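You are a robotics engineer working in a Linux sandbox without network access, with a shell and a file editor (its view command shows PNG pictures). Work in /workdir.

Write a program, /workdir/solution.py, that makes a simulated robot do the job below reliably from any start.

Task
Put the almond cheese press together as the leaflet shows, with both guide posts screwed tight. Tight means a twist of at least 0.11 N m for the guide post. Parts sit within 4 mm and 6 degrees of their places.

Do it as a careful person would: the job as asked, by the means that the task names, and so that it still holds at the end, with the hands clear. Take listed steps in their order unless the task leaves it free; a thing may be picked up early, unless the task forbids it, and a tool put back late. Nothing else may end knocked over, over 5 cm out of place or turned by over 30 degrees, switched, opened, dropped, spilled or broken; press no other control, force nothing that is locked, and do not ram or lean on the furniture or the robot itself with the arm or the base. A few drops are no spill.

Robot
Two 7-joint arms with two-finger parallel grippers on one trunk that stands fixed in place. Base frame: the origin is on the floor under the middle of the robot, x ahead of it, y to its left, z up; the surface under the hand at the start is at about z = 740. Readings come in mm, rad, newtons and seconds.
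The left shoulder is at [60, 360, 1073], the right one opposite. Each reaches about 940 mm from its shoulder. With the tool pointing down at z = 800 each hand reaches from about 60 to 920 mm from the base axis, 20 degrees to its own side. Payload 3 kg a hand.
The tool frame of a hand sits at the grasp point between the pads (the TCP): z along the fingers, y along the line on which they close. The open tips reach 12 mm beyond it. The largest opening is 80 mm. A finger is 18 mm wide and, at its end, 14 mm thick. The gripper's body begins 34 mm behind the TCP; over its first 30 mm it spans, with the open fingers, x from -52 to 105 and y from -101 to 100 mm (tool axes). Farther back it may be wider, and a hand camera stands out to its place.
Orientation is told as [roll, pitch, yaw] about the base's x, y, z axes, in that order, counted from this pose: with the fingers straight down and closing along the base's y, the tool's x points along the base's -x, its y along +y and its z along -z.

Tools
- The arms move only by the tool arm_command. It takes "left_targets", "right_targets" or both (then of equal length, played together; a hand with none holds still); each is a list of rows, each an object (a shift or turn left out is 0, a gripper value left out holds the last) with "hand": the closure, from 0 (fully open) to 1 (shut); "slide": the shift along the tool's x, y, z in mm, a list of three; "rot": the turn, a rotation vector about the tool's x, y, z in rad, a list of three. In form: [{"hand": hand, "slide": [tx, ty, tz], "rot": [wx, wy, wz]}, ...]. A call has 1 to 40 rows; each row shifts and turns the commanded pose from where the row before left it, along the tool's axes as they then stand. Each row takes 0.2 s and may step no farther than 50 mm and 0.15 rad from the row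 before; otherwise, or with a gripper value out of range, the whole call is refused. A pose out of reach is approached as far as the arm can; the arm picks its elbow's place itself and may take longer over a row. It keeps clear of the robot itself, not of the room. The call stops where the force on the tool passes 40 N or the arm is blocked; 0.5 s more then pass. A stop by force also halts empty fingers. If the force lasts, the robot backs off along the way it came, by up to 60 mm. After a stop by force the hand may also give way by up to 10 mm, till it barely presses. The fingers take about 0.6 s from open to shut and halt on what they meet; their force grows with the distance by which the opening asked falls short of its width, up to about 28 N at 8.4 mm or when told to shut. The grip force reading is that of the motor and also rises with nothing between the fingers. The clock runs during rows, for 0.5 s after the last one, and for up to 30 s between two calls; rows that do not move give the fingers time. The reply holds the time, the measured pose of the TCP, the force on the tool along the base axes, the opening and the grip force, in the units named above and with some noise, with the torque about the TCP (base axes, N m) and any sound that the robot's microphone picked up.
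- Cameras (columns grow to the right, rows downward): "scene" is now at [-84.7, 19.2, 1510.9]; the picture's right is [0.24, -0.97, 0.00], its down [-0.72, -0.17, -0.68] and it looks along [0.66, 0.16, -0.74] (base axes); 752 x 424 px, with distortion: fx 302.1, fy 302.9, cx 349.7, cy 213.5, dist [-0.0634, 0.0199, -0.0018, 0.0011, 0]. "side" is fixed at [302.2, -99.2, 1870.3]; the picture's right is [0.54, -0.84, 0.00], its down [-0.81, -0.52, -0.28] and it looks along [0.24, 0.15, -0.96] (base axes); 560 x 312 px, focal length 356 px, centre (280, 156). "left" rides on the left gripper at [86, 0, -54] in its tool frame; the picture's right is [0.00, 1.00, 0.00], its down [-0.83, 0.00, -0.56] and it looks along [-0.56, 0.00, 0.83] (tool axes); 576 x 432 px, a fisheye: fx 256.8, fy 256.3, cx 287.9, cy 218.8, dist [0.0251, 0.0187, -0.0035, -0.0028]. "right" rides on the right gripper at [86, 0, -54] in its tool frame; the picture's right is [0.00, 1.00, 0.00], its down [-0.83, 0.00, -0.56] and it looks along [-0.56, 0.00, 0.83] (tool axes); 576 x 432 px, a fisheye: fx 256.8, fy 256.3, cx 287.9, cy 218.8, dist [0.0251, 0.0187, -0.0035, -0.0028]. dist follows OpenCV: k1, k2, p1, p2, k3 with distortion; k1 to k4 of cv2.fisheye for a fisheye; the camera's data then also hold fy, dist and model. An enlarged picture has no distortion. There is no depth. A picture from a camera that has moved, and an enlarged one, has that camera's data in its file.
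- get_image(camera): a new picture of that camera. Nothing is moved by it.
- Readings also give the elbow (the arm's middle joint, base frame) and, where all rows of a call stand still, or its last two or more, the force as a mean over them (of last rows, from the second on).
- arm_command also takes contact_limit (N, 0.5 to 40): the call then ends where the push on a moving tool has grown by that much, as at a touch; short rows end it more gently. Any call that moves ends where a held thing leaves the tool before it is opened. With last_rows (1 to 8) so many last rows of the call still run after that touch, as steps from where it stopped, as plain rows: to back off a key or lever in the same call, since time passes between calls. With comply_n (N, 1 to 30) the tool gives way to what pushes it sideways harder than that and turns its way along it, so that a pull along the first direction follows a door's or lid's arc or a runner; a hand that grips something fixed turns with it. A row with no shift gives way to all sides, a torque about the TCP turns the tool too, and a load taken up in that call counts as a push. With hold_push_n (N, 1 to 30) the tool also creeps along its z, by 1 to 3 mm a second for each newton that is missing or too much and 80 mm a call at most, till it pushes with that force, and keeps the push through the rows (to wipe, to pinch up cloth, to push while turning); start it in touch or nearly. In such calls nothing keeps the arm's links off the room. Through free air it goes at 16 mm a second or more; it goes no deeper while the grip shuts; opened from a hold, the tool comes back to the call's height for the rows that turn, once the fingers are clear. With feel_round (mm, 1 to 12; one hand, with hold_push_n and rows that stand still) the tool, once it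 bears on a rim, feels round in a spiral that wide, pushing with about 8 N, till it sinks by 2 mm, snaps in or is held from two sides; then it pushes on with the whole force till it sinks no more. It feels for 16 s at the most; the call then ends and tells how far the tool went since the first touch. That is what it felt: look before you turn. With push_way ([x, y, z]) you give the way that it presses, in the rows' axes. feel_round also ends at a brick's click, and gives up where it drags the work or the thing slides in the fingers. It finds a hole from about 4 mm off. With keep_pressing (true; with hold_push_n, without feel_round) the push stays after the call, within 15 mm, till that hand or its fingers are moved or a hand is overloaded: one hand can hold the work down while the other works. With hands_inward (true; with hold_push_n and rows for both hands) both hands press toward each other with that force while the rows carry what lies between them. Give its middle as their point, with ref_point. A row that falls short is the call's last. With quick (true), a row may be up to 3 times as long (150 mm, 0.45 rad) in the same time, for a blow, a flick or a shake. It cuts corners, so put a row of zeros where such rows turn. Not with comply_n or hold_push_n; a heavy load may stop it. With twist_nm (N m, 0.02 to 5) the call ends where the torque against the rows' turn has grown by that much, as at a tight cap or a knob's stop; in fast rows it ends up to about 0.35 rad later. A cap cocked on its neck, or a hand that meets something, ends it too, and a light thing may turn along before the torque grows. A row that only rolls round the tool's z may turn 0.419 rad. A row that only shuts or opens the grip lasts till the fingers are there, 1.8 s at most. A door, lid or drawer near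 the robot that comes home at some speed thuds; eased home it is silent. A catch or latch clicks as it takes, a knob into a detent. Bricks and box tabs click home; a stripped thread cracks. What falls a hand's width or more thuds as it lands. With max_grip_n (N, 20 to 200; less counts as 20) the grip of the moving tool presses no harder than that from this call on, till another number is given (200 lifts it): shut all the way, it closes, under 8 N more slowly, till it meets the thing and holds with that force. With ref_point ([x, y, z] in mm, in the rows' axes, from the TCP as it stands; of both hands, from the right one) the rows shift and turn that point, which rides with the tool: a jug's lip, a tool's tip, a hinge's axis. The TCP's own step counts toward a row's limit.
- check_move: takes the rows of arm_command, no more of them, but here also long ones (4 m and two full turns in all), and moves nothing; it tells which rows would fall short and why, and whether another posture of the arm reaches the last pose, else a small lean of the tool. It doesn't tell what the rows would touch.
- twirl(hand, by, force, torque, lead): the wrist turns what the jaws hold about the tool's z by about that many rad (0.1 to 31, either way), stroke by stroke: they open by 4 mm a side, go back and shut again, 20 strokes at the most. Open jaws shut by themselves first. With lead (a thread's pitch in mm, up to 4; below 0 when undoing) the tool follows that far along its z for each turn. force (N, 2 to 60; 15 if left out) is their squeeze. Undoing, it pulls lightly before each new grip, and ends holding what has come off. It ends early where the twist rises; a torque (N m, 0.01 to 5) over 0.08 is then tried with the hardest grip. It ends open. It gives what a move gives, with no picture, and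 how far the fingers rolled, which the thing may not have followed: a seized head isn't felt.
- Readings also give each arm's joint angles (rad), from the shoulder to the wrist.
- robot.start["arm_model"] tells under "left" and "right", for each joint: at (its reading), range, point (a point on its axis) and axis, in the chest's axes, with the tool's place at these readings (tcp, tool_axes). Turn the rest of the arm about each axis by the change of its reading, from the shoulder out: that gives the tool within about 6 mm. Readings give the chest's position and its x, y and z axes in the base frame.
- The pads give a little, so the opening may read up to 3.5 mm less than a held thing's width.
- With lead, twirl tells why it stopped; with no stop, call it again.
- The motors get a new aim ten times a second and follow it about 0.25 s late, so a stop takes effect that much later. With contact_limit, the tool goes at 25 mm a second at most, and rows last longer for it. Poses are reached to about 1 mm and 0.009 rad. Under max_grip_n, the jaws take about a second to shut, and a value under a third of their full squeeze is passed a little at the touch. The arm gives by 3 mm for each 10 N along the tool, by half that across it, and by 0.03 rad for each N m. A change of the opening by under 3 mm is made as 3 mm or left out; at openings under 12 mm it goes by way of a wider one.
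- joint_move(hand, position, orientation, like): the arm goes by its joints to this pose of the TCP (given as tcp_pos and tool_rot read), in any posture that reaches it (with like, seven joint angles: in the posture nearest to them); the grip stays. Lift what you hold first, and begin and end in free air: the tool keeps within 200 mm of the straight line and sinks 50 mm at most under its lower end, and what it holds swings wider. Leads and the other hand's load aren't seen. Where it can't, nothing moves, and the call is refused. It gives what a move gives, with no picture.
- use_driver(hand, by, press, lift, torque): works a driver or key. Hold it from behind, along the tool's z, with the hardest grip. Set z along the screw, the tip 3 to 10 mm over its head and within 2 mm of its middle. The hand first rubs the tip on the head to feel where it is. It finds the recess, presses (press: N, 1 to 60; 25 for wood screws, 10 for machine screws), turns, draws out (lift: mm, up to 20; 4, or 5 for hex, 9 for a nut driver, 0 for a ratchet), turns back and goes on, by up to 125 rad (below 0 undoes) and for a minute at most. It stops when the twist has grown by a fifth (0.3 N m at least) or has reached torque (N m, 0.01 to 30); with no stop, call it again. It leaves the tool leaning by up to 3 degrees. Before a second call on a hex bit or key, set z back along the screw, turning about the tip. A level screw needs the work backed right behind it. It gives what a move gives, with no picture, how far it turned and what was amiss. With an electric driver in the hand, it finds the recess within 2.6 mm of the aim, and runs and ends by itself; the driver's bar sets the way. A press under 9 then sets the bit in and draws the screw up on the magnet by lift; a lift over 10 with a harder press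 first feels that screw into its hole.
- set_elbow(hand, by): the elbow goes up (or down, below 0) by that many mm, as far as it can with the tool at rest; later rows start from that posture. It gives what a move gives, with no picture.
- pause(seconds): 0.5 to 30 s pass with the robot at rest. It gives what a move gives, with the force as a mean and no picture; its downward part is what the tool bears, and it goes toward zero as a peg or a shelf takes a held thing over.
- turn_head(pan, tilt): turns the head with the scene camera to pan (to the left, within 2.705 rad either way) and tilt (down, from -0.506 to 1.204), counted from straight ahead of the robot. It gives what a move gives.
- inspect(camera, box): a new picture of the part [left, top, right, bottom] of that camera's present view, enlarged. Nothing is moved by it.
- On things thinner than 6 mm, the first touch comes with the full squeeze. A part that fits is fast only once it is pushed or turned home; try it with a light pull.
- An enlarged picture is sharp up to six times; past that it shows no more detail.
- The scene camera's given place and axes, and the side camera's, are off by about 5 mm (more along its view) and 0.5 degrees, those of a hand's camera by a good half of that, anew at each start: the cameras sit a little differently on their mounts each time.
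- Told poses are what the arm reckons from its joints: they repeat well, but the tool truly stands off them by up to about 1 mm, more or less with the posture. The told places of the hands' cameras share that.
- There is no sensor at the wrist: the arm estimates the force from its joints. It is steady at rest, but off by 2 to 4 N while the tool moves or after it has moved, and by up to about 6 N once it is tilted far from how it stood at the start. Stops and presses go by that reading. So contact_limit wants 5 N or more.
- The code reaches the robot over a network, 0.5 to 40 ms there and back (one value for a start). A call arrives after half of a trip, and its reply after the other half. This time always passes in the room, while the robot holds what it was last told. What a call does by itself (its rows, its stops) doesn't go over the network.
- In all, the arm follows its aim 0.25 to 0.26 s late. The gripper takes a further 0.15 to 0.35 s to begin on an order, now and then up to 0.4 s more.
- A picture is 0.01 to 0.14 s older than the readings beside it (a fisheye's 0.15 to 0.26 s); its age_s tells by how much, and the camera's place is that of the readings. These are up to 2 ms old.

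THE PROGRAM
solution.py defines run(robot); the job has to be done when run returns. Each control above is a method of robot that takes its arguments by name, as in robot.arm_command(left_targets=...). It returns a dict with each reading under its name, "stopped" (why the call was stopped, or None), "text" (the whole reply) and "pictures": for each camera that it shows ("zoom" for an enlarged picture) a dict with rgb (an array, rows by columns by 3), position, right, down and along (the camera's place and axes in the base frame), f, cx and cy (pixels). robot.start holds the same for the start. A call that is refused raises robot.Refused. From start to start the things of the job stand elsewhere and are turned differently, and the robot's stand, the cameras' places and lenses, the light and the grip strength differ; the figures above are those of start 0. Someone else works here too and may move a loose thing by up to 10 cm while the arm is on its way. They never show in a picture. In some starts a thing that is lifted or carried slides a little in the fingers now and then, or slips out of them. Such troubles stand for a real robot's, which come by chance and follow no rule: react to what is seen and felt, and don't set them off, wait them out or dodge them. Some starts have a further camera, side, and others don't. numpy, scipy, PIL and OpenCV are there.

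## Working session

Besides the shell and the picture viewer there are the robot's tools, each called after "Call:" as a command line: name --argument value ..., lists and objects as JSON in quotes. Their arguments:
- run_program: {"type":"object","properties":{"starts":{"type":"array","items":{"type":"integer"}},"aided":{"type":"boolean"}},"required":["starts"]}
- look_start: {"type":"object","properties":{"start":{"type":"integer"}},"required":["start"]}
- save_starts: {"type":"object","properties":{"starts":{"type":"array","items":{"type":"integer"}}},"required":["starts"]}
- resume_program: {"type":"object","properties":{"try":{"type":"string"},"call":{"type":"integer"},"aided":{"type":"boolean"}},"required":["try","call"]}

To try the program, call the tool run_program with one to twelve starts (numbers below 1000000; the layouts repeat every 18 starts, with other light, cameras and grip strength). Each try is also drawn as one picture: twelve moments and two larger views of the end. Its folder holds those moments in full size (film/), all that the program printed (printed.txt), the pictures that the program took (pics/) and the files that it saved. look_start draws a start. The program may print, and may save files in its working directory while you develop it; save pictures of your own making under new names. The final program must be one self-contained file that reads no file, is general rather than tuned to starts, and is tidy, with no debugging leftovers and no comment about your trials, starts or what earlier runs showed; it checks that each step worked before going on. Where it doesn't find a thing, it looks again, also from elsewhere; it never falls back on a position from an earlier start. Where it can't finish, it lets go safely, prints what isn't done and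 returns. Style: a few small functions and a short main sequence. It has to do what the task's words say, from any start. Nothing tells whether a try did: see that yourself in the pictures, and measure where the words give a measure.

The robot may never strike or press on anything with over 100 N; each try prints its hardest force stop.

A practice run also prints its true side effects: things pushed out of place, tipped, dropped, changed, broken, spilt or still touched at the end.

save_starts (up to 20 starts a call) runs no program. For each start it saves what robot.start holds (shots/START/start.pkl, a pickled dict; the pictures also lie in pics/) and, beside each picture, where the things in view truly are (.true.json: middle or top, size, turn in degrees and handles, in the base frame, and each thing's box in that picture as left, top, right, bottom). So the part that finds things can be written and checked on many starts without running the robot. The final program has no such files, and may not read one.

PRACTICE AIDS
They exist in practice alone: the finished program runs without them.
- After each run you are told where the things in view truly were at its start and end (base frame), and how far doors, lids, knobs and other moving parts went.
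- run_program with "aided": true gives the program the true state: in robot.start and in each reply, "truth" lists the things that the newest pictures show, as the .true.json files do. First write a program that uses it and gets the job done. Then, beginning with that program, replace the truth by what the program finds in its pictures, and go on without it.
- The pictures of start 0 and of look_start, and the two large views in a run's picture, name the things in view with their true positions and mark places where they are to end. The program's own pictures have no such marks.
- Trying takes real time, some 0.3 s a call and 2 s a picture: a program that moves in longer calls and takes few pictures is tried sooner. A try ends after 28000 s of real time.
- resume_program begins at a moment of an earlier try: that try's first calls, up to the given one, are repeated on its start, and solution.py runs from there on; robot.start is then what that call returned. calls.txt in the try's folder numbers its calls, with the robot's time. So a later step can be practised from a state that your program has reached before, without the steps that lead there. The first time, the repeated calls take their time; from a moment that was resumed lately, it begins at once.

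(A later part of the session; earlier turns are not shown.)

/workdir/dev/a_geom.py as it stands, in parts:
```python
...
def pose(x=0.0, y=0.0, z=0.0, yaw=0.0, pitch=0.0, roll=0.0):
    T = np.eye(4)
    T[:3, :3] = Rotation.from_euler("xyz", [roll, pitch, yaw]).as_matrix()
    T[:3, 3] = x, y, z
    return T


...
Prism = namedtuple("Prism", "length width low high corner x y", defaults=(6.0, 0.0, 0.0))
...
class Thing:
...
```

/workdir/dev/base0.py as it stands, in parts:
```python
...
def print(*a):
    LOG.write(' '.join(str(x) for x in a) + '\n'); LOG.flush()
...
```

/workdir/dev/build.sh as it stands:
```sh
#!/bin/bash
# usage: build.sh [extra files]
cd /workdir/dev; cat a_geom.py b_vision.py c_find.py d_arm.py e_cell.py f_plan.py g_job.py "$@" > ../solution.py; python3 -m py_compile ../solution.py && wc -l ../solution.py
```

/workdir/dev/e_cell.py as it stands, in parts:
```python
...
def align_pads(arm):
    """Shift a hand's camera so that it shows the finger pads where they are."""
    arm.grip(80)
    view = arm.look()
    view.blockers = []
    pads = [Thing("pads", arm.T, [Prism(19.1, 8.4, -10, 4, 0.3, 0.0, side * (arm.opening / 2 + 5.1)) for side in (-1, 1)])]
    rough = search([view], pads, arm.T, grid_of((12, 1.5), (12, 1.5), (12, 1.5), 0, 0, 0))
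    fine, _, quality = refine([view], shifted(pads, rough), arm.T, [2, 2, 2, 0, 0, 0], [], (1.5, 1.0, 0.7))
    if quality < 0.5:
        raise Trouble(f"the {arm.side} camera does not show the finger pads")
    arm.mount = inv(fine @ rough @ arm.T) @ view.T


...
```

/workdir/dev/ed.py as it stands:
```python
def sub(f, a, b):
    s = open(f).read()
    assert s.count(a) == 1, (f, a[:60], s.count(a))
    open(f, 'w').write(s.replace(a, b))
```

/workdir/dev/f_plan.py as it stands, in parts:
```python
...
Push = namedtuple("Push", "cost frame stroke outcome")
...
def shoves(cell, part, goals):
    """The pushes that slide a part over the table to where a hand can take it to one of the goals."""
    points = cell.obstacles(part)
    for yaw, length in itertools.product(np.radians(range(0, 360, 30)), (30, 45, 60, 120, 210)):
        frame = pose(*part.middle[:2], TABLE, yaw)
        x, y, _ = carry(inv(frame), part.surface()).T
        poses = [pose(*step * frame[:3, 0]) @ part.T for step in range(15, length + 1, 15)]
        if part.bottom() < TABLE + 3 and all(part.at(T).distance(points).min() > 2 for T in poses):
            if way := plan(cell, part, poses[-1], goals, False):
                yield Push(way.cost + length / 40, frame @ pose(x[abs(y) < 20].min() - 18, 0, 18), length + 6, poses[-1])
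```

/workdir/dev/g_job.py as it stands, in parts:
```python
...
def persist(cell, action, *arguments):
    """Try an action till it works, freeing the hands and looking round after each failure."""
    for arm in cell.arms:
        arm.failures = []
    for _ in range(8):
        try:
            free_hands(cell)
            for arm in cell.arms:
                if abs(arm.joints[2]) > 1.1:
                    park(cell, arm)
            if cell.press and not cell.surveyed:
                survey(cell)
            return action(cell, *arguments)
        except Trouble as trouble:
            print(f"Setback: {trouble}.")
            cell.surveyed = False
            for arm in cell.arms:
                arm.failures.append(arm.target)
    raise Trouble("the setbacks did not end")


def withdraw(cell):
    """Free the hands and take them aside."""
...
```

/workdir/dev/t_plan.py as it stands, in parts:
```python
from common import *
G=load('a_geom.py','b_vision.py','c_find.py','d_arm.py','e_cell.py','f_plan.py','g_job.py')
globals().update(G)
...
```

```bash
cd /workdir/dev; python3 - <<'E'
from ed import sub
sub('e_cell.py','''    pads = [Thing("pads", arm.T, [Prism(19.1, 8.4, -10, 4, 0.3, 0.0, side * (arm.opening / 2 + 5.1)) for side in (-1, 1)])]
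''','''    middle = arm.opening / 2 + 5.1
    pads = [Thing("pads", arm.T, [Prism(19.1, 8.4, -10, 4, 0.3, 0.0, y) for y in (-middle, middle)])]
''')
sub('f_plan.py','''                yield Push(way.cost + length / 40, frame @ pose(x[abs(y) < 20].min() - 18, 0, 18), length + 6, poses[-1])
''','''                behind = frame @ pose(x[abs(y) < 20].min() - 18, 0, 18)
                yield Push(way.cost + length / 40, behind, length + 6, poses[-1])
''')
sub('g_job.py','''    except Trouble as trouble:
        print(f"Stopped: {trouble}. Not done: {', '.join(kind for kind, _ in steps) or 'the last check'}.")
    withdraw(cell)
''','''    except Exception as trouble:
        print(f"Stopped: {trouble}. Not done: {', '.join(kind for kind, _ in steps) or 'the last check'}.")
    withdraw(cell)
''')
E
(python3 t_plan.py 0 > /tmp/p0.txt 2>&1 & python3 t_plan.py 1 > /tmp/p1.txt 2>&1; wait); cat /tmp/p0.txt /tmp/p1.txt | grep -v "^The press" | cut -c1-420; ./build.sh
```

```text
0 3s boa[l p0.00 x48 c3.7] @350,-175 pos[l p0.00 x0 c0.0] pos[l p0.00 x0 c0.0] tra[l p0.00 x0 c2.3] mou[r p0.15 x0 c2.5] mou[r p-0.15 x0 c2.6] fol[r p0.00 x0 c2.2] fol[l p0.00 x0 c2.3] boa[l p0.00 x24 c4.4] wei[r p0.00 x0 c2.2] wei[r p-0.30 x0 c5.3] bar[r p0.00 x0 c1.5]
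2 2s boa[l p-0.15 x48 c5.0] @350,-175 pos[l p0.00 x0 c0.0] pos[l p0.00 x0 c0.0] tra[l p0.00 x0 c2.2] mou[l p-0.15 x0 c2.6] mou[r p-0.15 x0 c2.9] fol[r p0.00 x0 c2.3] fol[r p-0.15 x0 c3.2] boa[l p0.00 x24 c4.4] wei[r p0.15 x0 c5.1] wei[r p-0.15 x0 c5.1] bar[l p0.00 x0 c1.5]
4 3s boa[l p0.00 x48 c3.7] @350,-200 pos[l p0.00 x0 c0.0] pos[l p0.00 x0 c0.0] tra[l p0.00 x0 c2.1] mou[l p0.00 x0 c2.8] mou[l p0.00 x0 c2.5] fol[l p0.00 x0 c2.5] fol[r p-0.30 x0 c4.4] boa[l p0.00 x24 c4.4] wei[r p0.00 x0 c2.6] wei[l p0.00 x0 c2.2] bar[l p0.00 x0 c1.6]
6 3s boa[l p-0.15 x48 c5.3] @350,-25 bar[l p0.00 x0 c5.2] @550,325 pos[l p0.00 x0 c0.2] pos[l p0.00 x0 c0.0] tra[r p0.00 x0 c2.1] mou[r p-0.15 x0 c2.7] mou[l p-0.15 x0 c2.6] fol[r p0.00 x0 c2.3] fol[r p-0.30 x0 c4.7] boa[l p0.00 x24 c4.4] wei[r p0.00 x0 c2.2] wei[r p-0.15 x0 c4.9] bar[l p0.00 x0 c1.5]
8 3s boa[l p0.00 x48 c4.0] @400,-100 pos[l p0.00 x0 c0.1] pos[l p0.00 x0 c0.0] tra[l p0.00 x0 c2.3] mou[l p-0.15 x0 c2.6] mou[r p-0.15 x0 c2.6] fol[r p0.00 x0 c2.3] fol[r p-0.30 x0 c4.1] boa[r p0.00 x24 c4.4] wei[r p0.00 x0 c3.5] wei[r p0.00 x0 c2.2] bar[l p0.00 x0 c1.7]
10 3s boa[l p0.00 x48 c7.5] @450,-175 pos[l p0.00 x0 c0.0] pos[l p0.00 x0 c0.0] tra[l p0.00 x0 c2.2] mou[l p-0.15 x0 c2.6] mou[l p0.15 x0 c2.6] fol[r p0.30 x0 c4.1] fol[r p-0.30 x0 c3.8] boa[l p0.00 x24 c4.4] wei[r p0.00 x0 c2.2] wei[l p0.15 x0 c4.7] bar[l p0.00 x0 c1.5]
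12 3s boa[l p0.00 x48 c4.0] @375,50 bar[l p0.00 x30 c9.8] @450,250 pos[l p0.00 x0 c0.0] pos[l p0.00 x0 c0.0] tra[l p0.00 x0 c2.3] mou[l p-0.15 x0 c2.6] mou[l p-0.15 x0 c3.2] fol[l p0.00 x0 c2.5] fol[r p-0.30 x0 c3.7] boa[l p0.00 x24 c4.4] wei[r p0.00 x0 c2.3] wei[r p-0.30 x0 c5.2] bar[l p0.00 x0 c1.5]
14 7s boa[l p-0.15 x48 c5.2] @450,-200 pos[l p0.00 x0 c0.0] pos[l p0.00 x0 c0.0] tra[l p0.00 x0 c2.1] mou[l p-0.15 x0 c2.6] mou[l p0.00 x0 c2.5] fol[l p0.00 x0 c2.5] fol[l p0.30 x0 c3.6] boa[l p0.00 x24 c4.4] wei[r p-0.15 x0 c4.7] wei[r p0.60 x2 c10.4] @500,50 wei[l p0.00 x0 c2.2] bar[l p0.00 x0 c1.6]
16 8s boa[l p0.00 x48 c3.2] @450,-75 pos[l p0.00 x0 c0.1] pos[l p0.00 x0 c0.0] tra[l p0.00 x0 c2.2] mou[l p0.15 x0 c3.0] mou[r p-0.30 x0 c6.7] @425,300 mou[l p0.15 x0 c2.5] fol[l p0.00 x0 c2.5] fol[r p-0.30 x0 c5.4] @375,50 fol[l p0.00 x0 c2.2] boa[l p0.00 x24 c4.4] wei[r p0.00 x0 c3.0] wei[l p0.00 x0 c3.2] bar[l p0.00 x0 c1.7]
1 9s boa[l p0.00 x48 c4.4] @350,75 pos[l p0.00 x0 c0.0] pos[l p0.00 x0 c0.0] tra[l p0.00 x0 c2.2] mou[l p-0.15 x0 c2.6] mou[l p0.15 x0 c2.6] fol[r p0.00 x0 c2.3] fol[r p-0.75 x0 c9.3] @550,-100 fol[l p0.00 x0 c2.3] boa[l p0.00 x24 c4.4] wei[r p0.00 x0 c2.2] wei[l p0.00 x0 c2.2] bar[l p0.00 x0 c1.5]
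3 3s boa[l p0.00 x48 c4.2] @350,150 bar[r p0.00 x0 c7.6] @425,250 pos[l p0.00 x0 c0.0] pos[l p0.00 x0 c0.0] tra[l p0.00 x0 c2.2] mou[r p0.15 x0 c2.6] mou[l p0.15 x0 c2.6] fol[r p0.00 x0 c2.3] fol[r p-0.30 x0 c4.3] boa[r p0.00 x24 c4.4] wei[r p0.00 x0 c3.5] wei[r p0.00 x0 c2.2] bar[r p0.00 x0 c1.5]
5 3s boa[r p0.00 x48 c3.6] @400,225 bar[r p0.00 x30 c10.9] @475,200 pos[l p0.00 x0 c0.0] pos[l p0.00 x0 c0.0] tra[l p0.00 x0 c2.1] mou[r p0.15 x0 c2.5] mou[l p0.15 x0 c2.6] fol[r p0.00 x0 c2.2] fol[r p0.00 x0 c2.5] boa[r p0.00 x24 c4.3] wei[l p0.00 x0 c3.6] wei[r p0.00 x0 c2.2] bar[r p0.00 x0 c1.5]
7 14s boa[l p0.30 x48 c6.1] @425,50 pos[l p0.00 x0 c0.0] pos[l p0.00 x0 c0.0] tra[l p0.00 x0 c2.1] mou[l p-0.15 x0 c3.8] mou[l p-0.15 x0 c3.0] fol[r p-0.75 x0 c9.8] @525,225 fol[l p0.00 x0 c2.5] fol[l p0.00 x0 c2.2] boa[l p0.00 x24 c4.4] wei[r p0.00 x0 c4.8] @450,50 wei[l p0.00 x0 c2.9] wei[r p0.00 x0 c4.0] @450,50 wei[l p0.00 x0 c2.2] bar[l p0.00 x0 c1.6]
9 3s boa[l p0.00 x48 c3.3] @475,-150 bar[l p0.00 x30 c9.7] @350,-100 pos[l p0.00 x0 c0.0] pos[l p0.00 x0 c0.0] tra[l p0.00 x0 c2.2] mou[r p0.15 x0 c2.8] mou[r p-0.30 x0 c4.4] fol[r p0.00 x0 c2.5] fol[l p0.00 x0 c2.4] boa[l p0.00 x24 c4.4] wei[r p0.00 x0 c2.2] wei[l p0.00 x0 c2.2] bar[l p0.00 x0 c1.5]
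11 3s boa[l p-0.15 x48 c5.1] @400,-125 bar[l p0.00 x0 c7.0] @425,250 pos[l p0.00 x0 c0.0] pos[l p0.00 x0 c0.0] tra[l p0.00 x0 c2.1] mou[r p0.15 x0 c2.7] mou[r p-0.15 x0 c3.3] fol[r p0.00 x0 c2.4] fol[l p0.00 x0 c2.3] boa[l p0.00 x24 c4.4] wei[r p0.00 x0 c2.2] wei[r p-0.30 x0 c5.2] bar[l p0.00 x0 c1.5]
13 7s boa[l p0.00 x48 c3.6] @350,50 pos[l p0.00 x0 c0.0] pos[l p0.00 x0 c0.0] tra[l p0.00 x0 c2.2] mou[l p-0.15 x0 c2.6] mou[l p0.15 x0 c2.6] fol[l p0.00 x0 c2.5] fol[r p-0.30 x0 c4.6] boa[l p0.00 x24 c4.4] wei[r p-0.15 x0 c4.3] wei[r p0.60 x2 c10.3] @450,25 wei[l p0.00 x0 c2.2] bar[l p0.00 x0 c1.5]
15 10s boa[l p0.00 x48 c4.0] @350,-100 pos[l p0.00 x0 c0.0] pos[l p0.00 x0 c0.0] tra[l p0.00 x0 c2.2] mou[l p-0.15 x0 c2.6] mou[l p0.15 x0 c2.7] fol[l p0.00 x0 c2.5] fol[r p0.00 x0 c2.9] @550,-25 fol[l p0.00 x0 c2.2] boa[l p0.00 x24 c4.4] wei[r p-0.15 x0 c5.2] wei[r p0.00 x0 c4.8] @550,-25 wei[l p0.00 x0 c2.2] bar[l p0.00 x0 c1.6]
17 2s boa[l p0.00 x48 c3.4] @375,-100 pos[l p0.00 x0 c0.0] pos[l p0.00 x0 c0.0] tra[l p0.00 x0 c2.3] mou[l p-0.15 x0 c2.6] mou[l p-0.15 x0 c3.2] fol[r p0.00 x0 c2.3] fol[l p0.00 x0 c2.2] boa[l p0.00 x24 c4.4] wei[r p0.15 x0 c4.5] wei[r p-0.30 x0 c5.3] bar[l p0.00 x0 c1.7]
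1473 ../solution.py
```

Call:
run_program --starts '[200,201,202,203,204,205,206,207,208,209,210,211]' --aided false

```text
start 200: the program ran to its end; ended at 1006 s after 549 calls; force stops 0; side effects: none; picture: runs/025_start200/film.png
truly, at the start (base frame, mm): press base middle [696.0, 92.0, 759.0], turned -87.0 degrees; drip tray middle [613.0, 336.0, 752.0], turned 91.0 degrees; cheese mould middle [545.0, 104.0, 767.0], turned -144.0 degrees; follower middle [552.0, -264.0, 777.0], turned 117.0 degrees; iron weight middle [830.0, -104.0, 755.0], turned -99.0 degrees; cheese mould middle [722.0, -126.0, 767.0], turned -141.0 degrees; follower middle [606.0, -141.0, 777.0], turned -95.0 degrees; iron weight middle [763.0, -220.0, 755.0], turned -128.0 degrees; pressing board middle [831.0, 122.0, 761.0], turned -92.0 degrees; tie bar middle [475.0, -74.0, 748.0], turned 112.0 degrees; guide post middle [755.0, 355.0, 838.0], turned -58.0 degrees; guide post middle [789.0, 301.0, 838.0], turned -58.0 degrees; peg block middle [772.0, 328.0, 754.0], turned -58.0 degrees; cheese press leaflet middle [977.0, 109.0, 873.0], turned -89.0 degrees
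truly, at the end (base frame, mm): press base middle [694.0, 92.0, 759.0], turned -88.0 degrees; drip tray middle [695.0, 92.0, 778.0], turned 92.0 degrees; cheese mould middle [693.0, 130.0, 797.0], turned -122.0 degrees; follower middle [696.0, 55.0, 811.0], turned 119.0 degrees; iron weight middle [696.0, 45.0, 880.0], turned -22.0 degrees; cheese mould middle [695.0, 55.0, 797.0], turned -140.0 degrees; follower middle [693.0, 131.0, 811.0], turned -63.0 degrees; iron weight middle [692.0, 141.0, 880.0], turned -141.0 degrees; pressing board middle [694.0, 93.0, 870.0], turned 92.0 degrees; tie bar middle [694.0, 92.0, 924.0], turned 92.0 degrees; guide post middle [697.0, -8.0, 851.0], turned -88.0 degrees; guide post middle [690.0, 192.0, 851.0], turned -73.0 degrees; teal stick lid middle [600.0, 630.0, 804.0], turned 0.0 degrees; yellow stick lid middle [643.0, 630.0, 804.0], turned 0.0 degrees
Setback: the fingers did not close on the mould.
The press is together.

start 201: the program ran to its end; ended at 1046 s after 531 calls; force stops 0; side effects: none; picture: runs/025_start201/film.png
truly, at the start (base frame, mm): press base middle [663.0, 57.0, 759.0], turned -87.0 degrees; drip tray middle [568.0, 300.0, 752.0], turned -10.0 degrees; cheese mould middle [437.0, -118.0, 767.0], turned -42.0 degrees; follower middle [460.0, 73.0, 777.0], turned -166.0 degrees; iron weight middle [554.0, -297.0, 755.0], turned -86.0 degrees; cheese mould middle [592.0, -162.0, 767.0], turned 83.0 degrees; follower middle [885.0, -248.0, 777.0], turned 155.0 degrees; iron weight middle [738.0, -182.0, 755.0], turned -160.0 degrees; pressing board middle [774.0, 55.0, 761.0], turned -87.0 degrees; tie bar middle [544.0, 18.0, 748.0], turned 90.0 degrees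; guide post middle [750.0, 329.0, 838.0], turned -81.0 degrees; guide post middle [761.0, 266.0, 838.0], turned -81.0 degrees; peg block middle [755.0, 297.0, 754.0], turned -81.0 degrees; carrying knob middle [633.0, 480.0, 792.0], turned -90.0 degrees; teal stick lid middle [550.0, 580.0, 804.0], turned 0.0 degrees; yellow stick lid middle [593.0, 580.0, 804.0], turned 0.0 degrees
truly, at the end (base frame, mm): press base middle [661.0, 55.0, 759.0], turned -86.0 degrees; drip tray middle [661.0, 55.0, 778.0], turned -86.0 degrees; cheese mould middle [658.0, 92.0, 797.0], turned -7.0 degrees; follower middle [658.0, 92.0, 811.0], turned -153.0 degrees; iron weight middle [665.0, 7.0, 880.0], turned -37.0 degrees; cheese mould middle [664.0, 18.0, 797.0], turned 58.0 degrees; follower middle [665.0, 19.0, 811.0], turned 99.0 degrees; iron weight middle [658.0, 103.0, 880.0], turned 83.0 degrees; pressing board middle [661.0, 55.0, 870.0], turned 94.0 degrees; tie bar middle [662.0, 55.0, 924.0], turned 94.0 degrees; guide post middle [668.0, -44.0, 851.0], turned -99.0 degrees; guide post middle [654.0, 155.0, 851.0], turned -84.0 degrees; teal stick lid middle [550.0, 580.0, 804.0], turned 0.0 degrees; yellow stick lid middle [593.0, 580.0, 804.0], turned 0.0 degrees; pink stick lid middle [636.0, 580.0, 804.0], turned 0.0 degrees
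The press is together.

start 202: the program ran to its end; ended at 981 s after 535 calls; force stops 0; side effects: none; picture: runs/025_start202/film.png
truly, at the start (base frame, mm): press base middle [666.0, 174.0, 759.0], turned -95.0 degrees; drip tray middle [474.0, 454.0, 752.0], turned -64.0 degrees; cheese mould middle [619.0, -160.0, 767.0], turned -107.0 degrees; follower middle [766.0, -209.0, 777.0], turned 34.0 degrees; iron weight middle [438.0, 6.0, 755.0], turned -90.0 degrees; cheese mould middle [617.0, -9.0, 767.0], turned 100.0 degrees; follower middle [520.0, -24.0, 777.0], turned -44.0 degrees; iron weight middle [764.0, -60.0, 755.0], turned 62.0 degrees; pressing board middle [773.0, 150.0, 761.0], turned -90.0 degrees; tie bar middle [446.0, 147.0, 748.0], turned -17.0 degrees; guide post middle [696.0, 452.0, 838.0], turned -91.0 degrees; guide post middle [695.0, 388.0, 838.0], turned -91.0 degrees; peg block middle [696.0, 420.0, 754.0], turned -91.0 degrees; cheese press leaflet middle [918.0, 158.0, 873.0], turned -88.0 degrees; carrying knob middle [633.0, 580.0, 792.0], turned -90.0 degrees
truly, at the end (base frame, mm): press base middle [664.0, 174.0, 759.0], turned -95.0 degrees; drip tray middle [663.0, 173.0, 778.0], turned -95.0 degrees; cheese mould middle [667.0, 211.0, 797.0], turned -81.0 degrees; follower middle [660.0, 134.0, 811.0], turned 29.0 degrees; iron weight middle [670.0, 223.0, 880.0], turned -96.0 degrees; cheese mould middle [661.0, 135.0, 797.0], turned -160.0 degrees; follower middle [667.0, 212.0, 811.0], turned -18.0 degrees; iron weight middle [661.0, 126.0, 880.0], turned 87.0 degrees; pressing board middle [665.0, 174.0, 870.0], turned 85.0 degrees; tie bar middle [664.0, 173.0, 924.0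], turned -95.0 degrees; guide post middle [654.0, 74.0, 851.0], turned -124.0 degrees; guide post middle [673.0, 273.0, 851.0], turned -78.0 degrees; teal stick lid middle [551.0, 680.0, 804.0], turned 0.0 degrees; yellow stick lid middle [593.0, 680.0, 804.0], turned 0.0 degrees; pink stick lid middle [636.0, 680.0, 804.0], turned 0.0 degrees; carrying knob middle [633.0, 580.0, 792.0], turned -90.0 degrees
Setback: the board is not where it was.
The press is together.

start 203: the program ran to its end; ended at 950 s after 536 calls; force stops 0; side effects: none; picture: runs/025_start203/film.png
truly, at the start (base frame, mm): press base middle [649.0, 36.0, 759.0], turned -88.0 degrees; drip tray middle [563.0, 334.0, 752.0], turned 104.0 degrees; cheese mould middle [419.0, -1.0, 767.0], turned -36.0 degrees; follower middle [425.0, -87.0, 777.0], turned -2.0 degrees; iron weight middle [618.0, -145.0, 755.0], turned 50.0 degrees; cheese mould middle [494.0, -197.0, 767.0], turned -31.0 degrees; follower middle [647.0, -358.0, 777.0], turned -137.0 degrees; iron weight middle [773.0, -248.0, 755.0], turned -49.0 degrees; pressing board middle [766.0, -16.0, 761.0], turned -89.0 degrees; tie bar middle [527.0, 46.0, 748.0], turned -93.0 degrees; guide post middle [765.0, 323.0, 838.0], turned -103.0 degrees; guide post middle [750.0, 261.0, 838.0], turned -103.0 degrees; peg block middle [758.0, 292.0, 754.0], turned -103.0 degrees; cheese press leaflet middle [921.0, 67.0, 873.0], turned -91.0 degrees; carrying knob middle [633.0, 480.0, 792.0], turned -90.0 degrees
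truly, at the end (base frame, mm): press base middle [648.0, 36.0, 759.0], turned -89.0 degrees; drip tray middle [649.0, 36.0, 778.0], turned 91.0 degrees; cheese mould middle [650.0, -2.0, 797.0], turned -80.0 degrees; follower middle [646.0, 73.0, 811.0], turned 30.0 degrees; iron weight middle [648.0, 83.0, 880.0], turned 36.0 degrees; cheese mould middle [647.0, 74.0, 797.0], turned 1.0 degrees; follower middle [651.0, -2.0, 811.0], turned -121.0 degrees; iron weight middle [650.0, -13.0, 880.0], turned -18.0 degrees; pressing board middle [648.0, 35.0, 870.0], turned -89.0 degrees; tie bar middle [648.0, 37.0, 924.0], turned -89.0 degrees; guide post middle [649.0, -64.0, 851.0], turned -133.0 degrees; guide post middle [646.0, 136.0, 851.0], turned -101.0 degrees; teal stick lid middle [551.0, 580.0, 804.0], turned 0.0 degrees; yellow stick lid middle [593.0, 580.0, 804.0], turned 0.0 degrees; pink stick lid middle [636.0, 580.0, 804.0], turned 0.0 degrees
Setback: the board is not where it was.
The press is together.

start 204: the program ran to its end; ended at 1313 s after 755 calls; force stops 0; side effects: none; picture: runs/025_start204/film.png
truly, at the start (base frame, mm): press base middle [716.0, 55.0, 759.0], turned -89.0 degrees; drip tray middle [480.0, 116.0, 752.0], turned 91.0 degrees; cheese mould middle [679.0, -167.0, 767.0], turned -158.0 degrees; follower middle [899.0, -309.0, 777.0], turned 0.0 degrees; iron weight middle [801.0, -188.0, 755.0], turned -118.0 degrees; cheese mould middle [475.0, -114.0, 767.0], turned -1.0 degrees; follower middle [674.0, -348.0, 777.0], turned 6.0 degrees; iron weight middle [778.0, -314.0, 755.0], turned 120.0 degrees; pressing board middle [823.0, 50.0, 761.0], turned -90.0 degrees; tie bar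 middle [576.0, 72.0, 748.0], turned -97.0 degrees; guide post middle [743.0, 311.0, 838.0], turned -72.0 degrees; guide post middle [763.0, 250.0, 838.0], turned -72.0 degrees; peg block middle [753.0, 281.0, 754.0], turned -72.0 degrees; carrying knob middle [683.0, 480.0, 792.0], turned -90.0 degrees; yellow stick lid middle [643.0, 580.0, 804.0], turned 0.0 degrees; teal stick lid middle [601.0, 580.0, 804.0], turned 0.0 degrees
truly, at the end (base frame, mm): press base middle [716.0, 54.0, 759.0], turned -88.0 degrees; drip tray middle [717.0, 54.0, 778.0], turned 92.0 degrees; cheese mould middle [717.0, 93.0, 797.0], turned -172.0 degrees; follower middle [717.0, 93.0, 811.0], turned 31.0 degrees; iron weight middle [719.0, 5.0, 880.0], turned -86.0 degrees; cheese mould middle [717.0, 16.0, 797.0], turned -14.0 degrees; follower middle [717.0, 15.0, 811.0], turned 23.0 degrees; iron weight middle [715.0, 101.0, 880.0], turned -133.0 degrees; pressing board middle [717.0, 54.0, 870.0], turned -88.0 degrees; tie bar middle [716.0, 54.0, 924.0], turned -89.0 degrees; guide post middle [719.0, -46.0, 851.0], turned -101.0 degrees; guide post middle [713.0, 154.0, 851.0], turned -73.0 degrees; teal stick lid middle [601.0, 580.0, 804.0], turned 0.0 degrees; yellow stick lid middle [643.0, 580.0, 804.0], turned 0.0 degrees
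Setback: the left hand was stopped: stopped in row 3 (left hand): the held thing left the tool; the commanded pose is now the measured one.
Setback: the post is not seen in its place.
Setback: the right hand was stopped: stopped in row 5 (right hand): the held thing left the tool; the commanded pose is now the measured one.
Setback: the right hand was stopped: stopped in row 8 (right hand): the held thing left the tool; the commanded pose is now the measured one.
Setback: the weight did not come up.
The press is together.

start 205: the program ran to its end; ended at 1362 s after 759 calls; force stops 0; side effects: none; picture: runs/025_start205/film.png
truly, at the start (base frame, mm): press base middle [766.0, 173.0, 759.0], turned -90.0 degrees; drip tray middle [567.0, 251.0, 752.0], turned -9.0 degrees; cheese mould middle [767.0, -30.0, 767.0], turned -98.0 degrees; follower middle [910.0, -115.0, 777.0], turned -2.0 degrees; iron weight middle [807.0, -197.0, 755.0], turned -34.0 degrees; cheese mould middle [693.0, -120.0, 767.0], turned -21.0 degrees; follower middle [498.0, -196.0, 777.0], turned 104.0 degrees; iron weight middle [707.0, -233.0, 755.0], turned -1.0 degrees; pressing board middle [875.0, 188.0, 761.0], turned -91.0 degrees; tie bar middle [572.0, 43.0, 748.0], turned 70.0 degrees; guide post middle [785.0, 429.0, 838.0], turned -101.0 degrees; guide post middle [772.0, 366.0, 838.0], turned -101.0 degrees; peg block middle [778.0, 398.0, 754.0], turned -101.0 degrees
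truly, at the end (base frame, mm): press base middle [764.0, 174.0, 759.0], turned -91.0 degrees; drip tray middle [765.0, 174.0, 778.0], turned -91.0 degrees; cheese mould middle [764.0, 136.0, 797.0], turned -100.0 degrees; follower middle [765.0, 212.0, 811.0], turned 116.0 degrees; iron weight middle [764.0, 125.0, 880.0], turned -172.0 degrees; cheese mould middle [765.0, 211.0, 797.0], turned 67.0 degrees; follower middle [764.0, 137.0, 811.0], turned -108.0 degrees; iron weight middle [766.0, 221.0, 880.0], turned 28.0 degrees; pressing board middle [764.0, 174.0, 870.0], turned 89.0 degrees; tie bar middle [764.0, 174.0, 924.0], turned -91.0 degrees; guide post middle [762.0, 74.0, 851.0], turned -121.0 degrees; guide post middle [766.0, 274.0, 851.0], turned -74.0 degrees; teal stick lid middle [650.0, 680.0, 804.0], turned 0.0 degrees
Setback: the right hand was stopped: stopped in row 4 (right hand): the held thing left the tool; the commanded pose is now the measured one.
Setback: the bar did not come up.
Setback: the bar did not come up.
Setback: the bar did not come up.
The press is together.

start 206: the program ran to its end; ended at 880 s after 495 calls; force stops 0; side effects: none; picture: runs/025_start206/film.png
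truly, at the start (base frame, mm): press base middle [661.0, 38.0, 759.0], turned -90.0 degrees; drip tray middle [510.0, 358.0, 752.0], turned 31.0 degrees; cheese mould middle [529.0, -153.0, 767.0], turned -43.0 degrees; follower middle [802.0, -227.0, 777.0], turned -75.0 degrees; iron weight middle [648.0, -218.0, 755.0], turned 64.0 degrees; cheese mould middle [557.0, -285.0, 767.0], turned 0.0 degrees; follower middle [886.0, -311.0, 777.0], turned 17.0 degrees; iron weight middle [669.0, -310.0, 755.0], turned -105.0 degrees; pressing board middle [765.0, 60.0, 761.0], turned -88.0 degrees; tie bar middle [442.0, 125.0, 748.0], turned 8.0 degrees; guide post middle [744.0, 299.0, 838.0], turned -128.0 degrees; guide post middle [705.0, 248.0, 838.0], turned -128.0 degrees; peg block middle [724.0, 274.0, 754.0], turned -128.0 degrees; carrying knob middle [633.0, 480.0, 792.0], turned -90.0 degrees; cheese press leaflet middle [930.0, 83.0, 873.0], turned -89.0 degrees
truly, at the end (base frame, mm): press base middle [660.0, 38.0, 759.0], turned -89.0 degrees; drip tray middle [659.0, 37.0, 778.0], turned -89.0 degrees; cheese mould middle [660.0, 0.0, 797.0], turned -73.0 degrees; follower middle [658.0, 75.0, 811.0], turned -89.0 degrees; iron weight middle [660.0, 87.0, 880.0], turned -55.0 degrees; cheese mould middle [658.0, 75.0, 797.0], turned -15.0 degrees; follower middle [661.0, 0.0, 811.0], turned -102.0 degrees; iron weight middle [662.0, -9.0, 880.0], turned -59.0 degrees; pressing board middle [660.0, 39.0, 870.0], turned -89.0 degrees; tie bar middle [661.0, 39.0, 924.0], turned -89.0 degrees; guide post middle [662.0, -62.0, 851.0], turned -146.0 degrees; guide post middle [658.0, 138.0, 851.0], turned -88.0 degrees; teal stick lid middle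 [551.0, 580.0, 804.0], turned 0.0 degrees; yellow stick lid middle [593.0, 580.0, 804.0], turned 0.0 degrees; pink stick lid middle [636.0, 580.0, 804.0], turned 0.0 degrees
The press is together.

start 207: the program ran to its end; ended at 952 s after 516 calls; force stops 0; side effects: none; picture: runs/025_start207/film.png
truly, at the start (base frame, mm): press base middle [647.0, 180.0, 759.0], turned -90.0 degrees; drip tray middle [632.0, 434.0, 752.0], turned -84.0 degrees; cheese mould middle [722.0, -37.0, 767.0], turned 175.0 degrees; follower middle [450.0, 254.0, 777.0], turned 37.0 degrees; iron weight middle [617.0, -20.0, 755.0], turned 153.0 degrees; cheese mould middle [798.0, -153.0, 767.0], turned 151.0 degrees; follower middle [662.0, -119.0, 777.0], turned 68.0 degrees; iron weight middle [442.0, 75.0, 755.0], turned -15.0 degrees; pressing board middle [791.0, 217.0, 761.0], turned -88.0 degrees; tie bar middle [550.0, 208.0, 748.0], turned -93.0 degrees; guide post middle [745.0, 465.0, 838.0], turned -89.0 degrees; guide post middle [746.0, 401.0, 838.0], turned -89.0 degrees
truly, at the end (base frame, mm): press base middle [644.0, 181.0, 759.0], turned -90.0 degrees; drip tray middle [644.0, 180.0, 778.0], turned -90.0 degrees; cheese mould middle [644.0, 142.0, 797.0], turned -125.0 degrees; follower middle [644.0, 217.0, 811.0], turned 35.0 degrees; iron weight middle [644.0, 133.0, 880.0], turned 167.0 degrees; cheese mould middle [644.0, 217.0, 797.0], turned 164.0 degrees; follower middle [644.0, 142.0, 811.0], turned 68.0 degrees; iron weight middle [646.0, 229.0, 880.0], turned -30.0 degrees; pressing board middle [645.0, 181.0, 870.0], turned -90.0 degrees; tie bar middle [643.0, 181.0, 924.0], turned -90.0 degrees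; guide post middle [643.0, 81.0, 851.0], turned -134.0 degrees; guide post middle [644.0, 281.0, 851.0], turned -88.0 degrees; teal stick lid middle [551.0, 730.0, 804.0], turned 0.0 degrees; yellow stick lid middle [593.0, 730.0, 804.0], turned 0.0 degrees; pink stick lid middle [636.0, 730.0, 804.0], turned 0.0 degrees; carrying knob middle [633.0, 630.0, 792.0], turned -90.0 degrees
The press is together.

start 208: the program ran to its end; ended at 1095 s after 584 calls; force stops 0; side effects: none; picture: runs/025_start208/film.png
truly, at the start (base frame, mm): press base middle [656.0, 162.0, 759.0], turned -90.0 degrees; drip tray middle [557.0, 451.0, 752.0], turned -177.0 degrees; cheese mould middle [409.0, -59.0, 767.0], turned 179.0 degrees; follower middle [846.0, -135.0, 777.0], turned -13.0 degrees; iron weight middle [724.0, -95.0, 755.0], turned 127.0 degrees; cheese mould middle [560.0, -187.0, 767.0], turned 142.0 degrees; follower middle [699.0, -216.0, 777.0], turned -155.0 degrees; iron weight middle [633.0, -70.0, 755.0], turned 176.0 degrees; pressing board middle [762.0, 190.0, 761.0], turned 88.0 degrees; tie bar middle [421.0, 210.0, 748.0], turned 103.0 degrees; guide post middle [746.0, 444.0, 838.0], turned -95.0 degrees; guide post middle [741.0, 380.0, 838.0], turned -95.0 degrees; peg block middle [744.0, 412.0, 754.0], turned -95.0 degrees; carrying knob middle [633.0, 580.0, 792.0], turned -90.0 degrees; cheese press leaflet middle [924.0, 137.0, 873.0], turned -92.0 degrees; yellow stick lid middle [593.0, 680.0, 804.0], turned 0.0 degrees
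truly, at the end (base frame, mm): press base middle [653.0, 161.0, 759.0], turned -90.0 degrees; drip tray middle [653.0, 160.0, 778.0], turned 90.0 degrees; cheese mould middle [654.0, 122.0, 797.0], turned -136.0 degrees; follower middle [653.0, 198.0, 811.0], turned 3.0 degrees; iron weight middle [653.0, 210.0, 880.0], turned -127.0 degrees; cheese mould middle [653.0, 198.0, 797.0], turned 173.0 degrees; follower middle [654.0, 123.0, 811.0], turned -154.0 degrees; iron weight middle [654.0, 114.0, 880.0], turned -123.0 degrees; pressing board middle [654.0, 161.0, 870.0], turned 91.0 degrees; tie bar middle [654.0, 162.0, 924.0], turned 90.0 degrees; guide post middle [654.0, 61.0, 851.0], turned -135.0 degrees; guide post middle [653.0, 261.0, 851.0], turned -89.0 degrees; teal stick lid middle [550.0, 680.0, 804.0], turned 0.0 degrees; yellow stick lid middle [593.0, 680.0, 804.0], turned 0.0 degrees; pink stick lid middle [636.0, 680.0, 804.0], turned 0.0 degrees; carrying knob middle [633.0, 580.0, 792.0], turned -90.0 degrees
Setback: the left hand was stopped: stopped in row 6 (left hand): the held thing left the tool; the commanded pose is now the measured one.
Setback: the left hand was stopped: stopped in row 5 (left hand): the held thing left the tool; the commanded pose is now the measured one.
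The press is together.

start 209: the program ran to its end; ended at 1054 s after 548 calls; force stops 0; side effects: none; picture: runs/025_start209/film.png
truly, at the start (base frame, mm): press base middle [709.0, 90.0, 759.0], turned -87.0 degrees; drip tray middle [541.0, 311.0, 752.0], turned 148.0 degrees; cheese mould middle [750.0, -302.0, 767.0], turned -87.0 degrees; follower middle [582.0, -131.0, 777.0], turned -86.0 degrees; iron weight middle [769.0, -105.0, 755.0], turned -85.0 degrees; cheese mould middle [546.0, -302.0, 767.0], turned -6.0 degrees; follower middle [459.0, 84.0, 777.0], turned -147.0 degrees; iron weight middle [832.0, -193.0, 755.0], turned -160.0 degrees; pressing board middle [832.0, 101.0, 761.0], turned -96.0 degrees; tie bar middle [588.0, 78.0, 748.0], turned -91.0 degrees; guide post middle [784.0, 356.0, 838.0], turned -61.0 degrees; guide post middle [815.0, 300.0, 838.0], turned -61.0 degrees; carrying knob middle [683.0, 530.0, 792.0], turned -90.0 degrees; peg block middle [799.0, 328.0, 754.0], turned -61.0 degrees; teal stick lid middle [600.0, 630.0, 804.0], turned 0.0 degrees; yellow stick lid middle [643.0, 630.0, 804.0], turned 0.0 degrees
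truly, at the end (base frame, mm): press base middle [707.0, 89.0, 759.0], turned -88.0 degrees; drip tray middle [708.0, 88.0, 778.0], turned 92.0 degrees; cheese mould middle [709.0, 50.0, 797.0], turned -71.0 degrees; follower middle [708.0, 50.0, 811.0], turned -99.0 degrees; iron weight middle [709.0, 42.0, 880.0], turned -68.0 degrees; cheese mould middle [707.0, 125.0, 797.0], turned -4.0 degrees; follower middle [708.0, 126.0, 811.0], turned -130.0 degrees; iron weight middle [706.0, 137.0, 880.0], turned -158.0 degrees; pressing board middle [707.0, 89.0, 870.0], turned -88.0 degrees; tie bar middle [708.0, 89.0, 924.0], turned -88.0 degrees; guide post middle [711.0, -11.0, 851.0], turned -83.0 degrees; guide post middle [704.0, 189.0, 851.0], turned -72.0 degrees; teal stick lid middle [600.0, 630.0, 804.0], turned 0.0 degrees; yellow stick lid middle [643.0, 630.0, 804.0], turned 0.0 degrees
Setback: the left hand was stopped: stopped in row 15 (left hand): the held thing left the tool; the commanded pose is now the measured one.
The press is together.

start 210: the program ran to its end; ended at 926 s after 528 calls; force stops 0; side effects: none; picture: runs/025_start210/film.png
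truly, at the start (base frame, mm): press base middle [704.0, 109.0, 759.0], turned -88.0 degrees; drip tray middle [537.0, 383.0, 752.0], turned 65.0 degrees; cheese mould middle [598.0, -141.0, 767.0], turned -140.0 degrees; follower middle [515.0, 92.0, 777.0], turned -87.0 degrees; iron weight middle [729.0, -213.0, 755.0], turned -79.0 degrees; cheese mould middle [525.0, -284.0, 767.0], turned -32.0 degrees; follower middle [756.0, -120.0, 777.0], turned 141.0 degrees; iron weight middle [810.0, -320.0, 755.0], turned 124.0 degrees; pressing board middle [819.0, 117.0, 761.0], turned -91.0 degrees; tie bar middle [607.0, 50.0, 748.0], turned -90.0 degrees; guide post middle [754.0, 353.0, 838.0], turned -83.0 degrees; guide post middle [761.0, 289.0, 838.0], turned -83.0 degrees; peg block middle [758.0, 321.0, 754.0], turned -83.0 degrees; carrying knob middle [683.0, 530.0, 792.0], turned -90.0 degrees
truly, at the end (base frame, mm): press base middle [700.0, 109.0, 759.0], turned -90.0 degrees; drip tray middle [700.0, 109.0, 778.0], turned 90.0 degrees; cheese mould middle [701.0, 71.0, 797.0], turned -95.0 degrees; follower middle [699.0, 147.0, 811.0], turned -71.0 degrees; iron weight middle [702.0, 62.0, 880.0], turned -63.0 degrees; cheese mould middle [700.0, 146.0, 797.0], turned 75.0 degrees; follower middle [701.0, 70.0, 811.0], turned 141.0 degrees; iron weight middle [701.0, 158.0, 880.0], turned 124.0 degrees; pressing board middle [701.0, 109.0, 870.0], turned -90.0 degrees; tie bar middle [700.0, 109.0, 924.0], turned -90.0 degrees; guide post middle [700.0, 9.0, 851.0], turned -115.0 degrees; guide post middle [700.0, 209.0, 851.0], turned -89.0 degrees; teal stick lid middle [600.0, 630.0, 804.0], turned 0.0 degrees; yellow stick lid middle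 [643.0, 630.0, 804.0], turned 0.0 degrees
The press is together.

start 211: the program ran to its end; ended at 1029 s after 582 calls; force stops 0; side effects: none; picture: runs/025_start211/film.png
truly, at the start (base frame, mm): press base middle [703.0, 150.0, 759.0], turned -90.0 degrees; drip tray middle [539.0, 352.0, 752.0], turned -167.0 degrees; cheese mould middle [564.0, -194.0, 767.0], turned 85.0 degrees; follower middle [781.0, -119.0, 777.0], turned 52.0 degrees; iron weight middle [684.0, -229.0, 755.0], turned 139.0 degrees; cheese mould middle [665.0, -63.0, 767.0], turned -129.0 degrees; follower middle [524.0, 12.0, 777.0], turned -120.0 degrees; iron weight middle [898.0, -173.0, 755.0], turned 117.0 degrees; pressing board middle [812.0, 122.0, 761.0], turned -85.0 degrees; tie bar middle [495.0, 169.0, 748.0], turned -52.0 degrees; guide post middle [803.0, 385.0, 838.0], turned -94.0 degrees; guide post middle [799.0, 321.0, 838.0], turned -94.0 degrees; peg block middle [801.0, 353.0, 754.0], turned -94.0 degrees; carrying knob middle [683.0, 580.0, 792.0], turned -90.0 degrees
truly, at the end (base frame, mm): press base middle [703.0, 150.0, 759.0], turned -90.0 degrees; drip tray middle [703.0, 149.0, 778.0], turned 90.0 degrees; cheese mould middle [703.0, 186.0, 797.0], turned 115.0 degrees; follower middle [703.0, 110.0, 811.0], turned 82.0 degrees; iron weight middle [704.0, 102.0, 880.0], turned 154.0 degrees; cheese mould middle [703.0, 110.0, 797.0], turned -100.0 degrees; follower middle [703.0, 186.0, 811.0], turned -104.0 degrees; iron weight middle [704.0, 198.0, 880.0], turned 72.0 degrees; pressing board middle [703.0, 150.0, 870.0], turned -90.0 degrees; tie bar middle [702.0, 150.0, 924.0], turned -90.0 degrees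; guide post middle [703.0, 50.0, 851.0], turned -116.0 degrees; guide post middle [703.0, 250.0, 851.0], turned -89.0 degrees; teal stick lid middle [601.0, 680.0, 804.0], turned 0.0 degrees; yellow stick lid middle [643.0, 680.0, 804.0], turned 0.0 degrees
Setback: the weight did not come up.
Setback: the right hand was stopped: stopped in row 5 (right hand): the held thing left the tool; the commanded pose is now the measured one.
The press is together.
```

```bash
cd /workdir/runs; ls 025_start205 025_start205/film | head -40; head -c 600 025_start205/calls.txt; echo; grep -n "left the tool\|stopped" 025_start205/calls.txt | cut -c1-250 | tail -30
```

```text
025_start205:
calls.txt
film
film.png
pics
printed.txt
solution.py

025_start205/film:
00_0s.png
01_41s.png
02_64s.png
03_121s.png
04_175s.png
05_346s.png
06_549s.png
07_753s.png
08_992s.png
09_1204s.png
10_1275s.png
11_1362s.png
1 1.5 s arm_command
2 5.2 s arm_command
3 5.9 s arm_command
4 6.6 s arm_command
5 6.6 s get_image
6 7.4 s arm_command
7 11.9 s arm_command
8 13.4 s arm_command
9 14.1 s arm_command
10 14.1 s get_image
11 15.2 s turn_head
12 15.2 s get_image
13 15.3 s inspect
14 15.3 s inspect
15 30.7 s arm_command
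16 32.2 s arm_command
17 32.9 s arm_command
18 32.9 s inspect
19 35.9 s arm_command
20 36.6 s arm_command
21 36.6 s inspect
22 38.6 s arm_command
23 39.3 s arm_command
24 39.3 s inspect
25 41.1 s arm_command
26 41.9 s arm_command
27 41.9 s inspect
28 43.6 s arm_command
29 44.3 s arm_command
30 44.4 s
```

View /workdir/runs/025_start205/film.png

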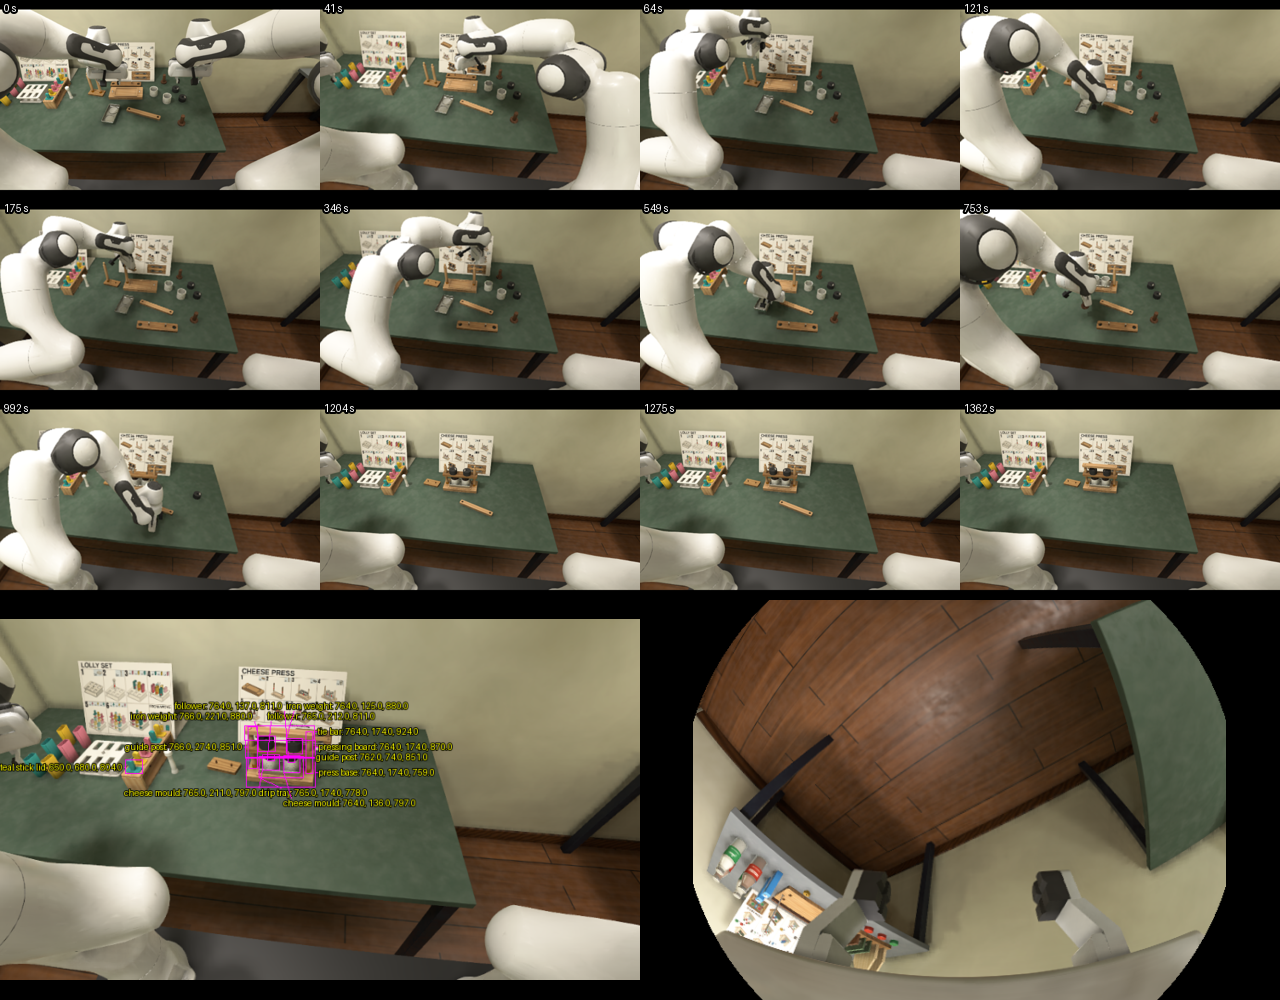

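```bash
cd /workdir/runs/025_start205; ls pics | grep png | tail -42 | tr '\n' ' '; awk '$2>1140' calls.txt | tr '\n' ';' | sed 's/ s arm_command/ A/g; s/ s get_image/ IMG/g; s/ s inspect/ Z/g'; cat ../../dev/mont.py
```

```text
665_zoom.png 668_zoom.png 671_zoom.png 674_zoom.png 677_zoom.png 680_zoom.png 684_left.png 686_zoom.png 690_left.png 692_zoom.png 703_scene.png 704_zoom.png 705_zoom.png 708_zoom.png 711_zoom.png 714_zoom.png 717_zoom.png 720_zoom.png 723_zoom.png 727_left.png 729_zoom.png 734_left.png 736_zoom.png 747_scene.png 748_zoom.png 749_zoom.png 753_zoom.png 756_zoom.png 759_zoom.png 762_zoom.png 765_zoom.png 768_zoom.png 772_left.png 774_zoom.png 778_left.png 780_zoom.png 786_zoom.png 791_zoom.png 800_zoom.png 803_scene.png 804_zoom.png 805_zoom.png 623 1142.2 A;624 1142.9 A;625 1142.9 Z;626 1144.9 A;627 1145.6 A;628 1145.6 Z;629 1147.4 A;630 1148.1 A;631 1148.1 Z;632 1149.9 A;633 1150.6 A;634 1150.6 Z;635 1152.6 A;636 1153.3 A;637 1153.3 Z;638 1170.6 A;639 1175.9 A;640 1177.4 A;641 1177.4 IMG;642 1179.1 A;643 1179.1 Z;644 1179.9 A;645 1184.8 A;646 1185.6 A;647 1185.6 IMG;648 1186.4 A;649 1186.4 Z;650 1187.2 A;651 1191.9 A;652 1193.0 A;653 1194.5 A;654 1195.2 A;655 1196.5 A;656 1197.6 A;657 1202.6 A;658 1203.6 s joint_move;659 1203.7 IMG;660 1203.7 Z;661 1203.7 Z;662 1212.6 A;663 1213.3 A;664 1213.3 Z;665 1216.3 A;666 1217.0 A;667 1217.0 Z;668 1219.0 A;669 1219.7 A;670 1219.7 Z;671 1221.5 A;672 1222.2 A;673 1222.2 Z;674 1224.0 A;675 1224.7 A;676 1224.7 Z;677 1226.7 A;678 1227.4 A;679 1227.4 Z;680 1244.1 A;681 1248.8 A;682 1249.5 A;683 1249.6 IMG;684 1251.1 A;685 1251.1 Z;686 1251.9 A;687 1254.1 A;688 1255.2 A;689 1255.9 A;690 1255.9 IMG;691 1256.7 A;692 1256.7 Z;693 1257.5 A;694 1262.0 A;695 1263.7 A;696 1265.2 A;697 1265.9 A;698 1267.0 A;699 1267.9 A;700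 1272.8 A;701 1274.8 s joint_move;702 1274.8 IMG;703 1274.8 Z;704 1274.8 Z;705 1283.5 A;706 1284.2 A;707 1284.9 A;708 1285.0 Z;709 1288.1 A;710 1288.8 A;711 1288.8 Z;712 1290.8 A;713 1291.5 A;714 1291.5 Z;715 1293.3 A;716 1294.0 A;717 1294.0 Z;718 1295.9 A;719 1296.6 A;720 1296.6 Z;721 1298.7 A;722 1299.4 A;723 1299.4 Z;724 1314.5 A;725 1319.1 A;726 1319.8 A;727 1319.8 IMG;728 1321.4 A;729 1321.4 Z;730 1322.2 A;731 1327.2 A;732 1327.9 A;733 1327.9 IMG;734 1328.7 A;735 1328.7 Z;736 1329.4 A;737 1334.0 A;738 1335.1 A;739 1336.4 A;740 1337.1 A;741 1337.1 Z;742 1342.3 A;743 1343.9 A;744 1344.6 A;745 1344.7 Z;746 1345.5 A;747 1346.2 A;748 1347.3 A;749 1349.8 A;750 1351.3 A;751 1352.3 A;752 1353.0 A;753 1353.7 A;754 1353.7 Z;755 1359.1 A;756 1361.5 s joint_move;757 1361.5 IMG;758 1361.5 Z;759 1361.5 Z;import sys
from PIL import Image
# usage: mont.py out cols scale files...
out, cols, sc = sys.argv[1], int(sys.argv[2]), float(sys.argv[3])
ims=[Image.open(f).convert('RGB') for f in sys.argv[4:]]
ims=[i.resize((int(i.width*sc),int(i.height*sc))) for i in ims]
W=max(i.width for i in ims);H=max(i.height for i in ims)
rows=(len(ims)+cols-1)//cols
o=Image.new('RGB',(W*cols,H*rows))
for j,i in enumerate(ims): o.paste(i,((j%cols)*W,(j//cols)*H))
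o.save(out)
```

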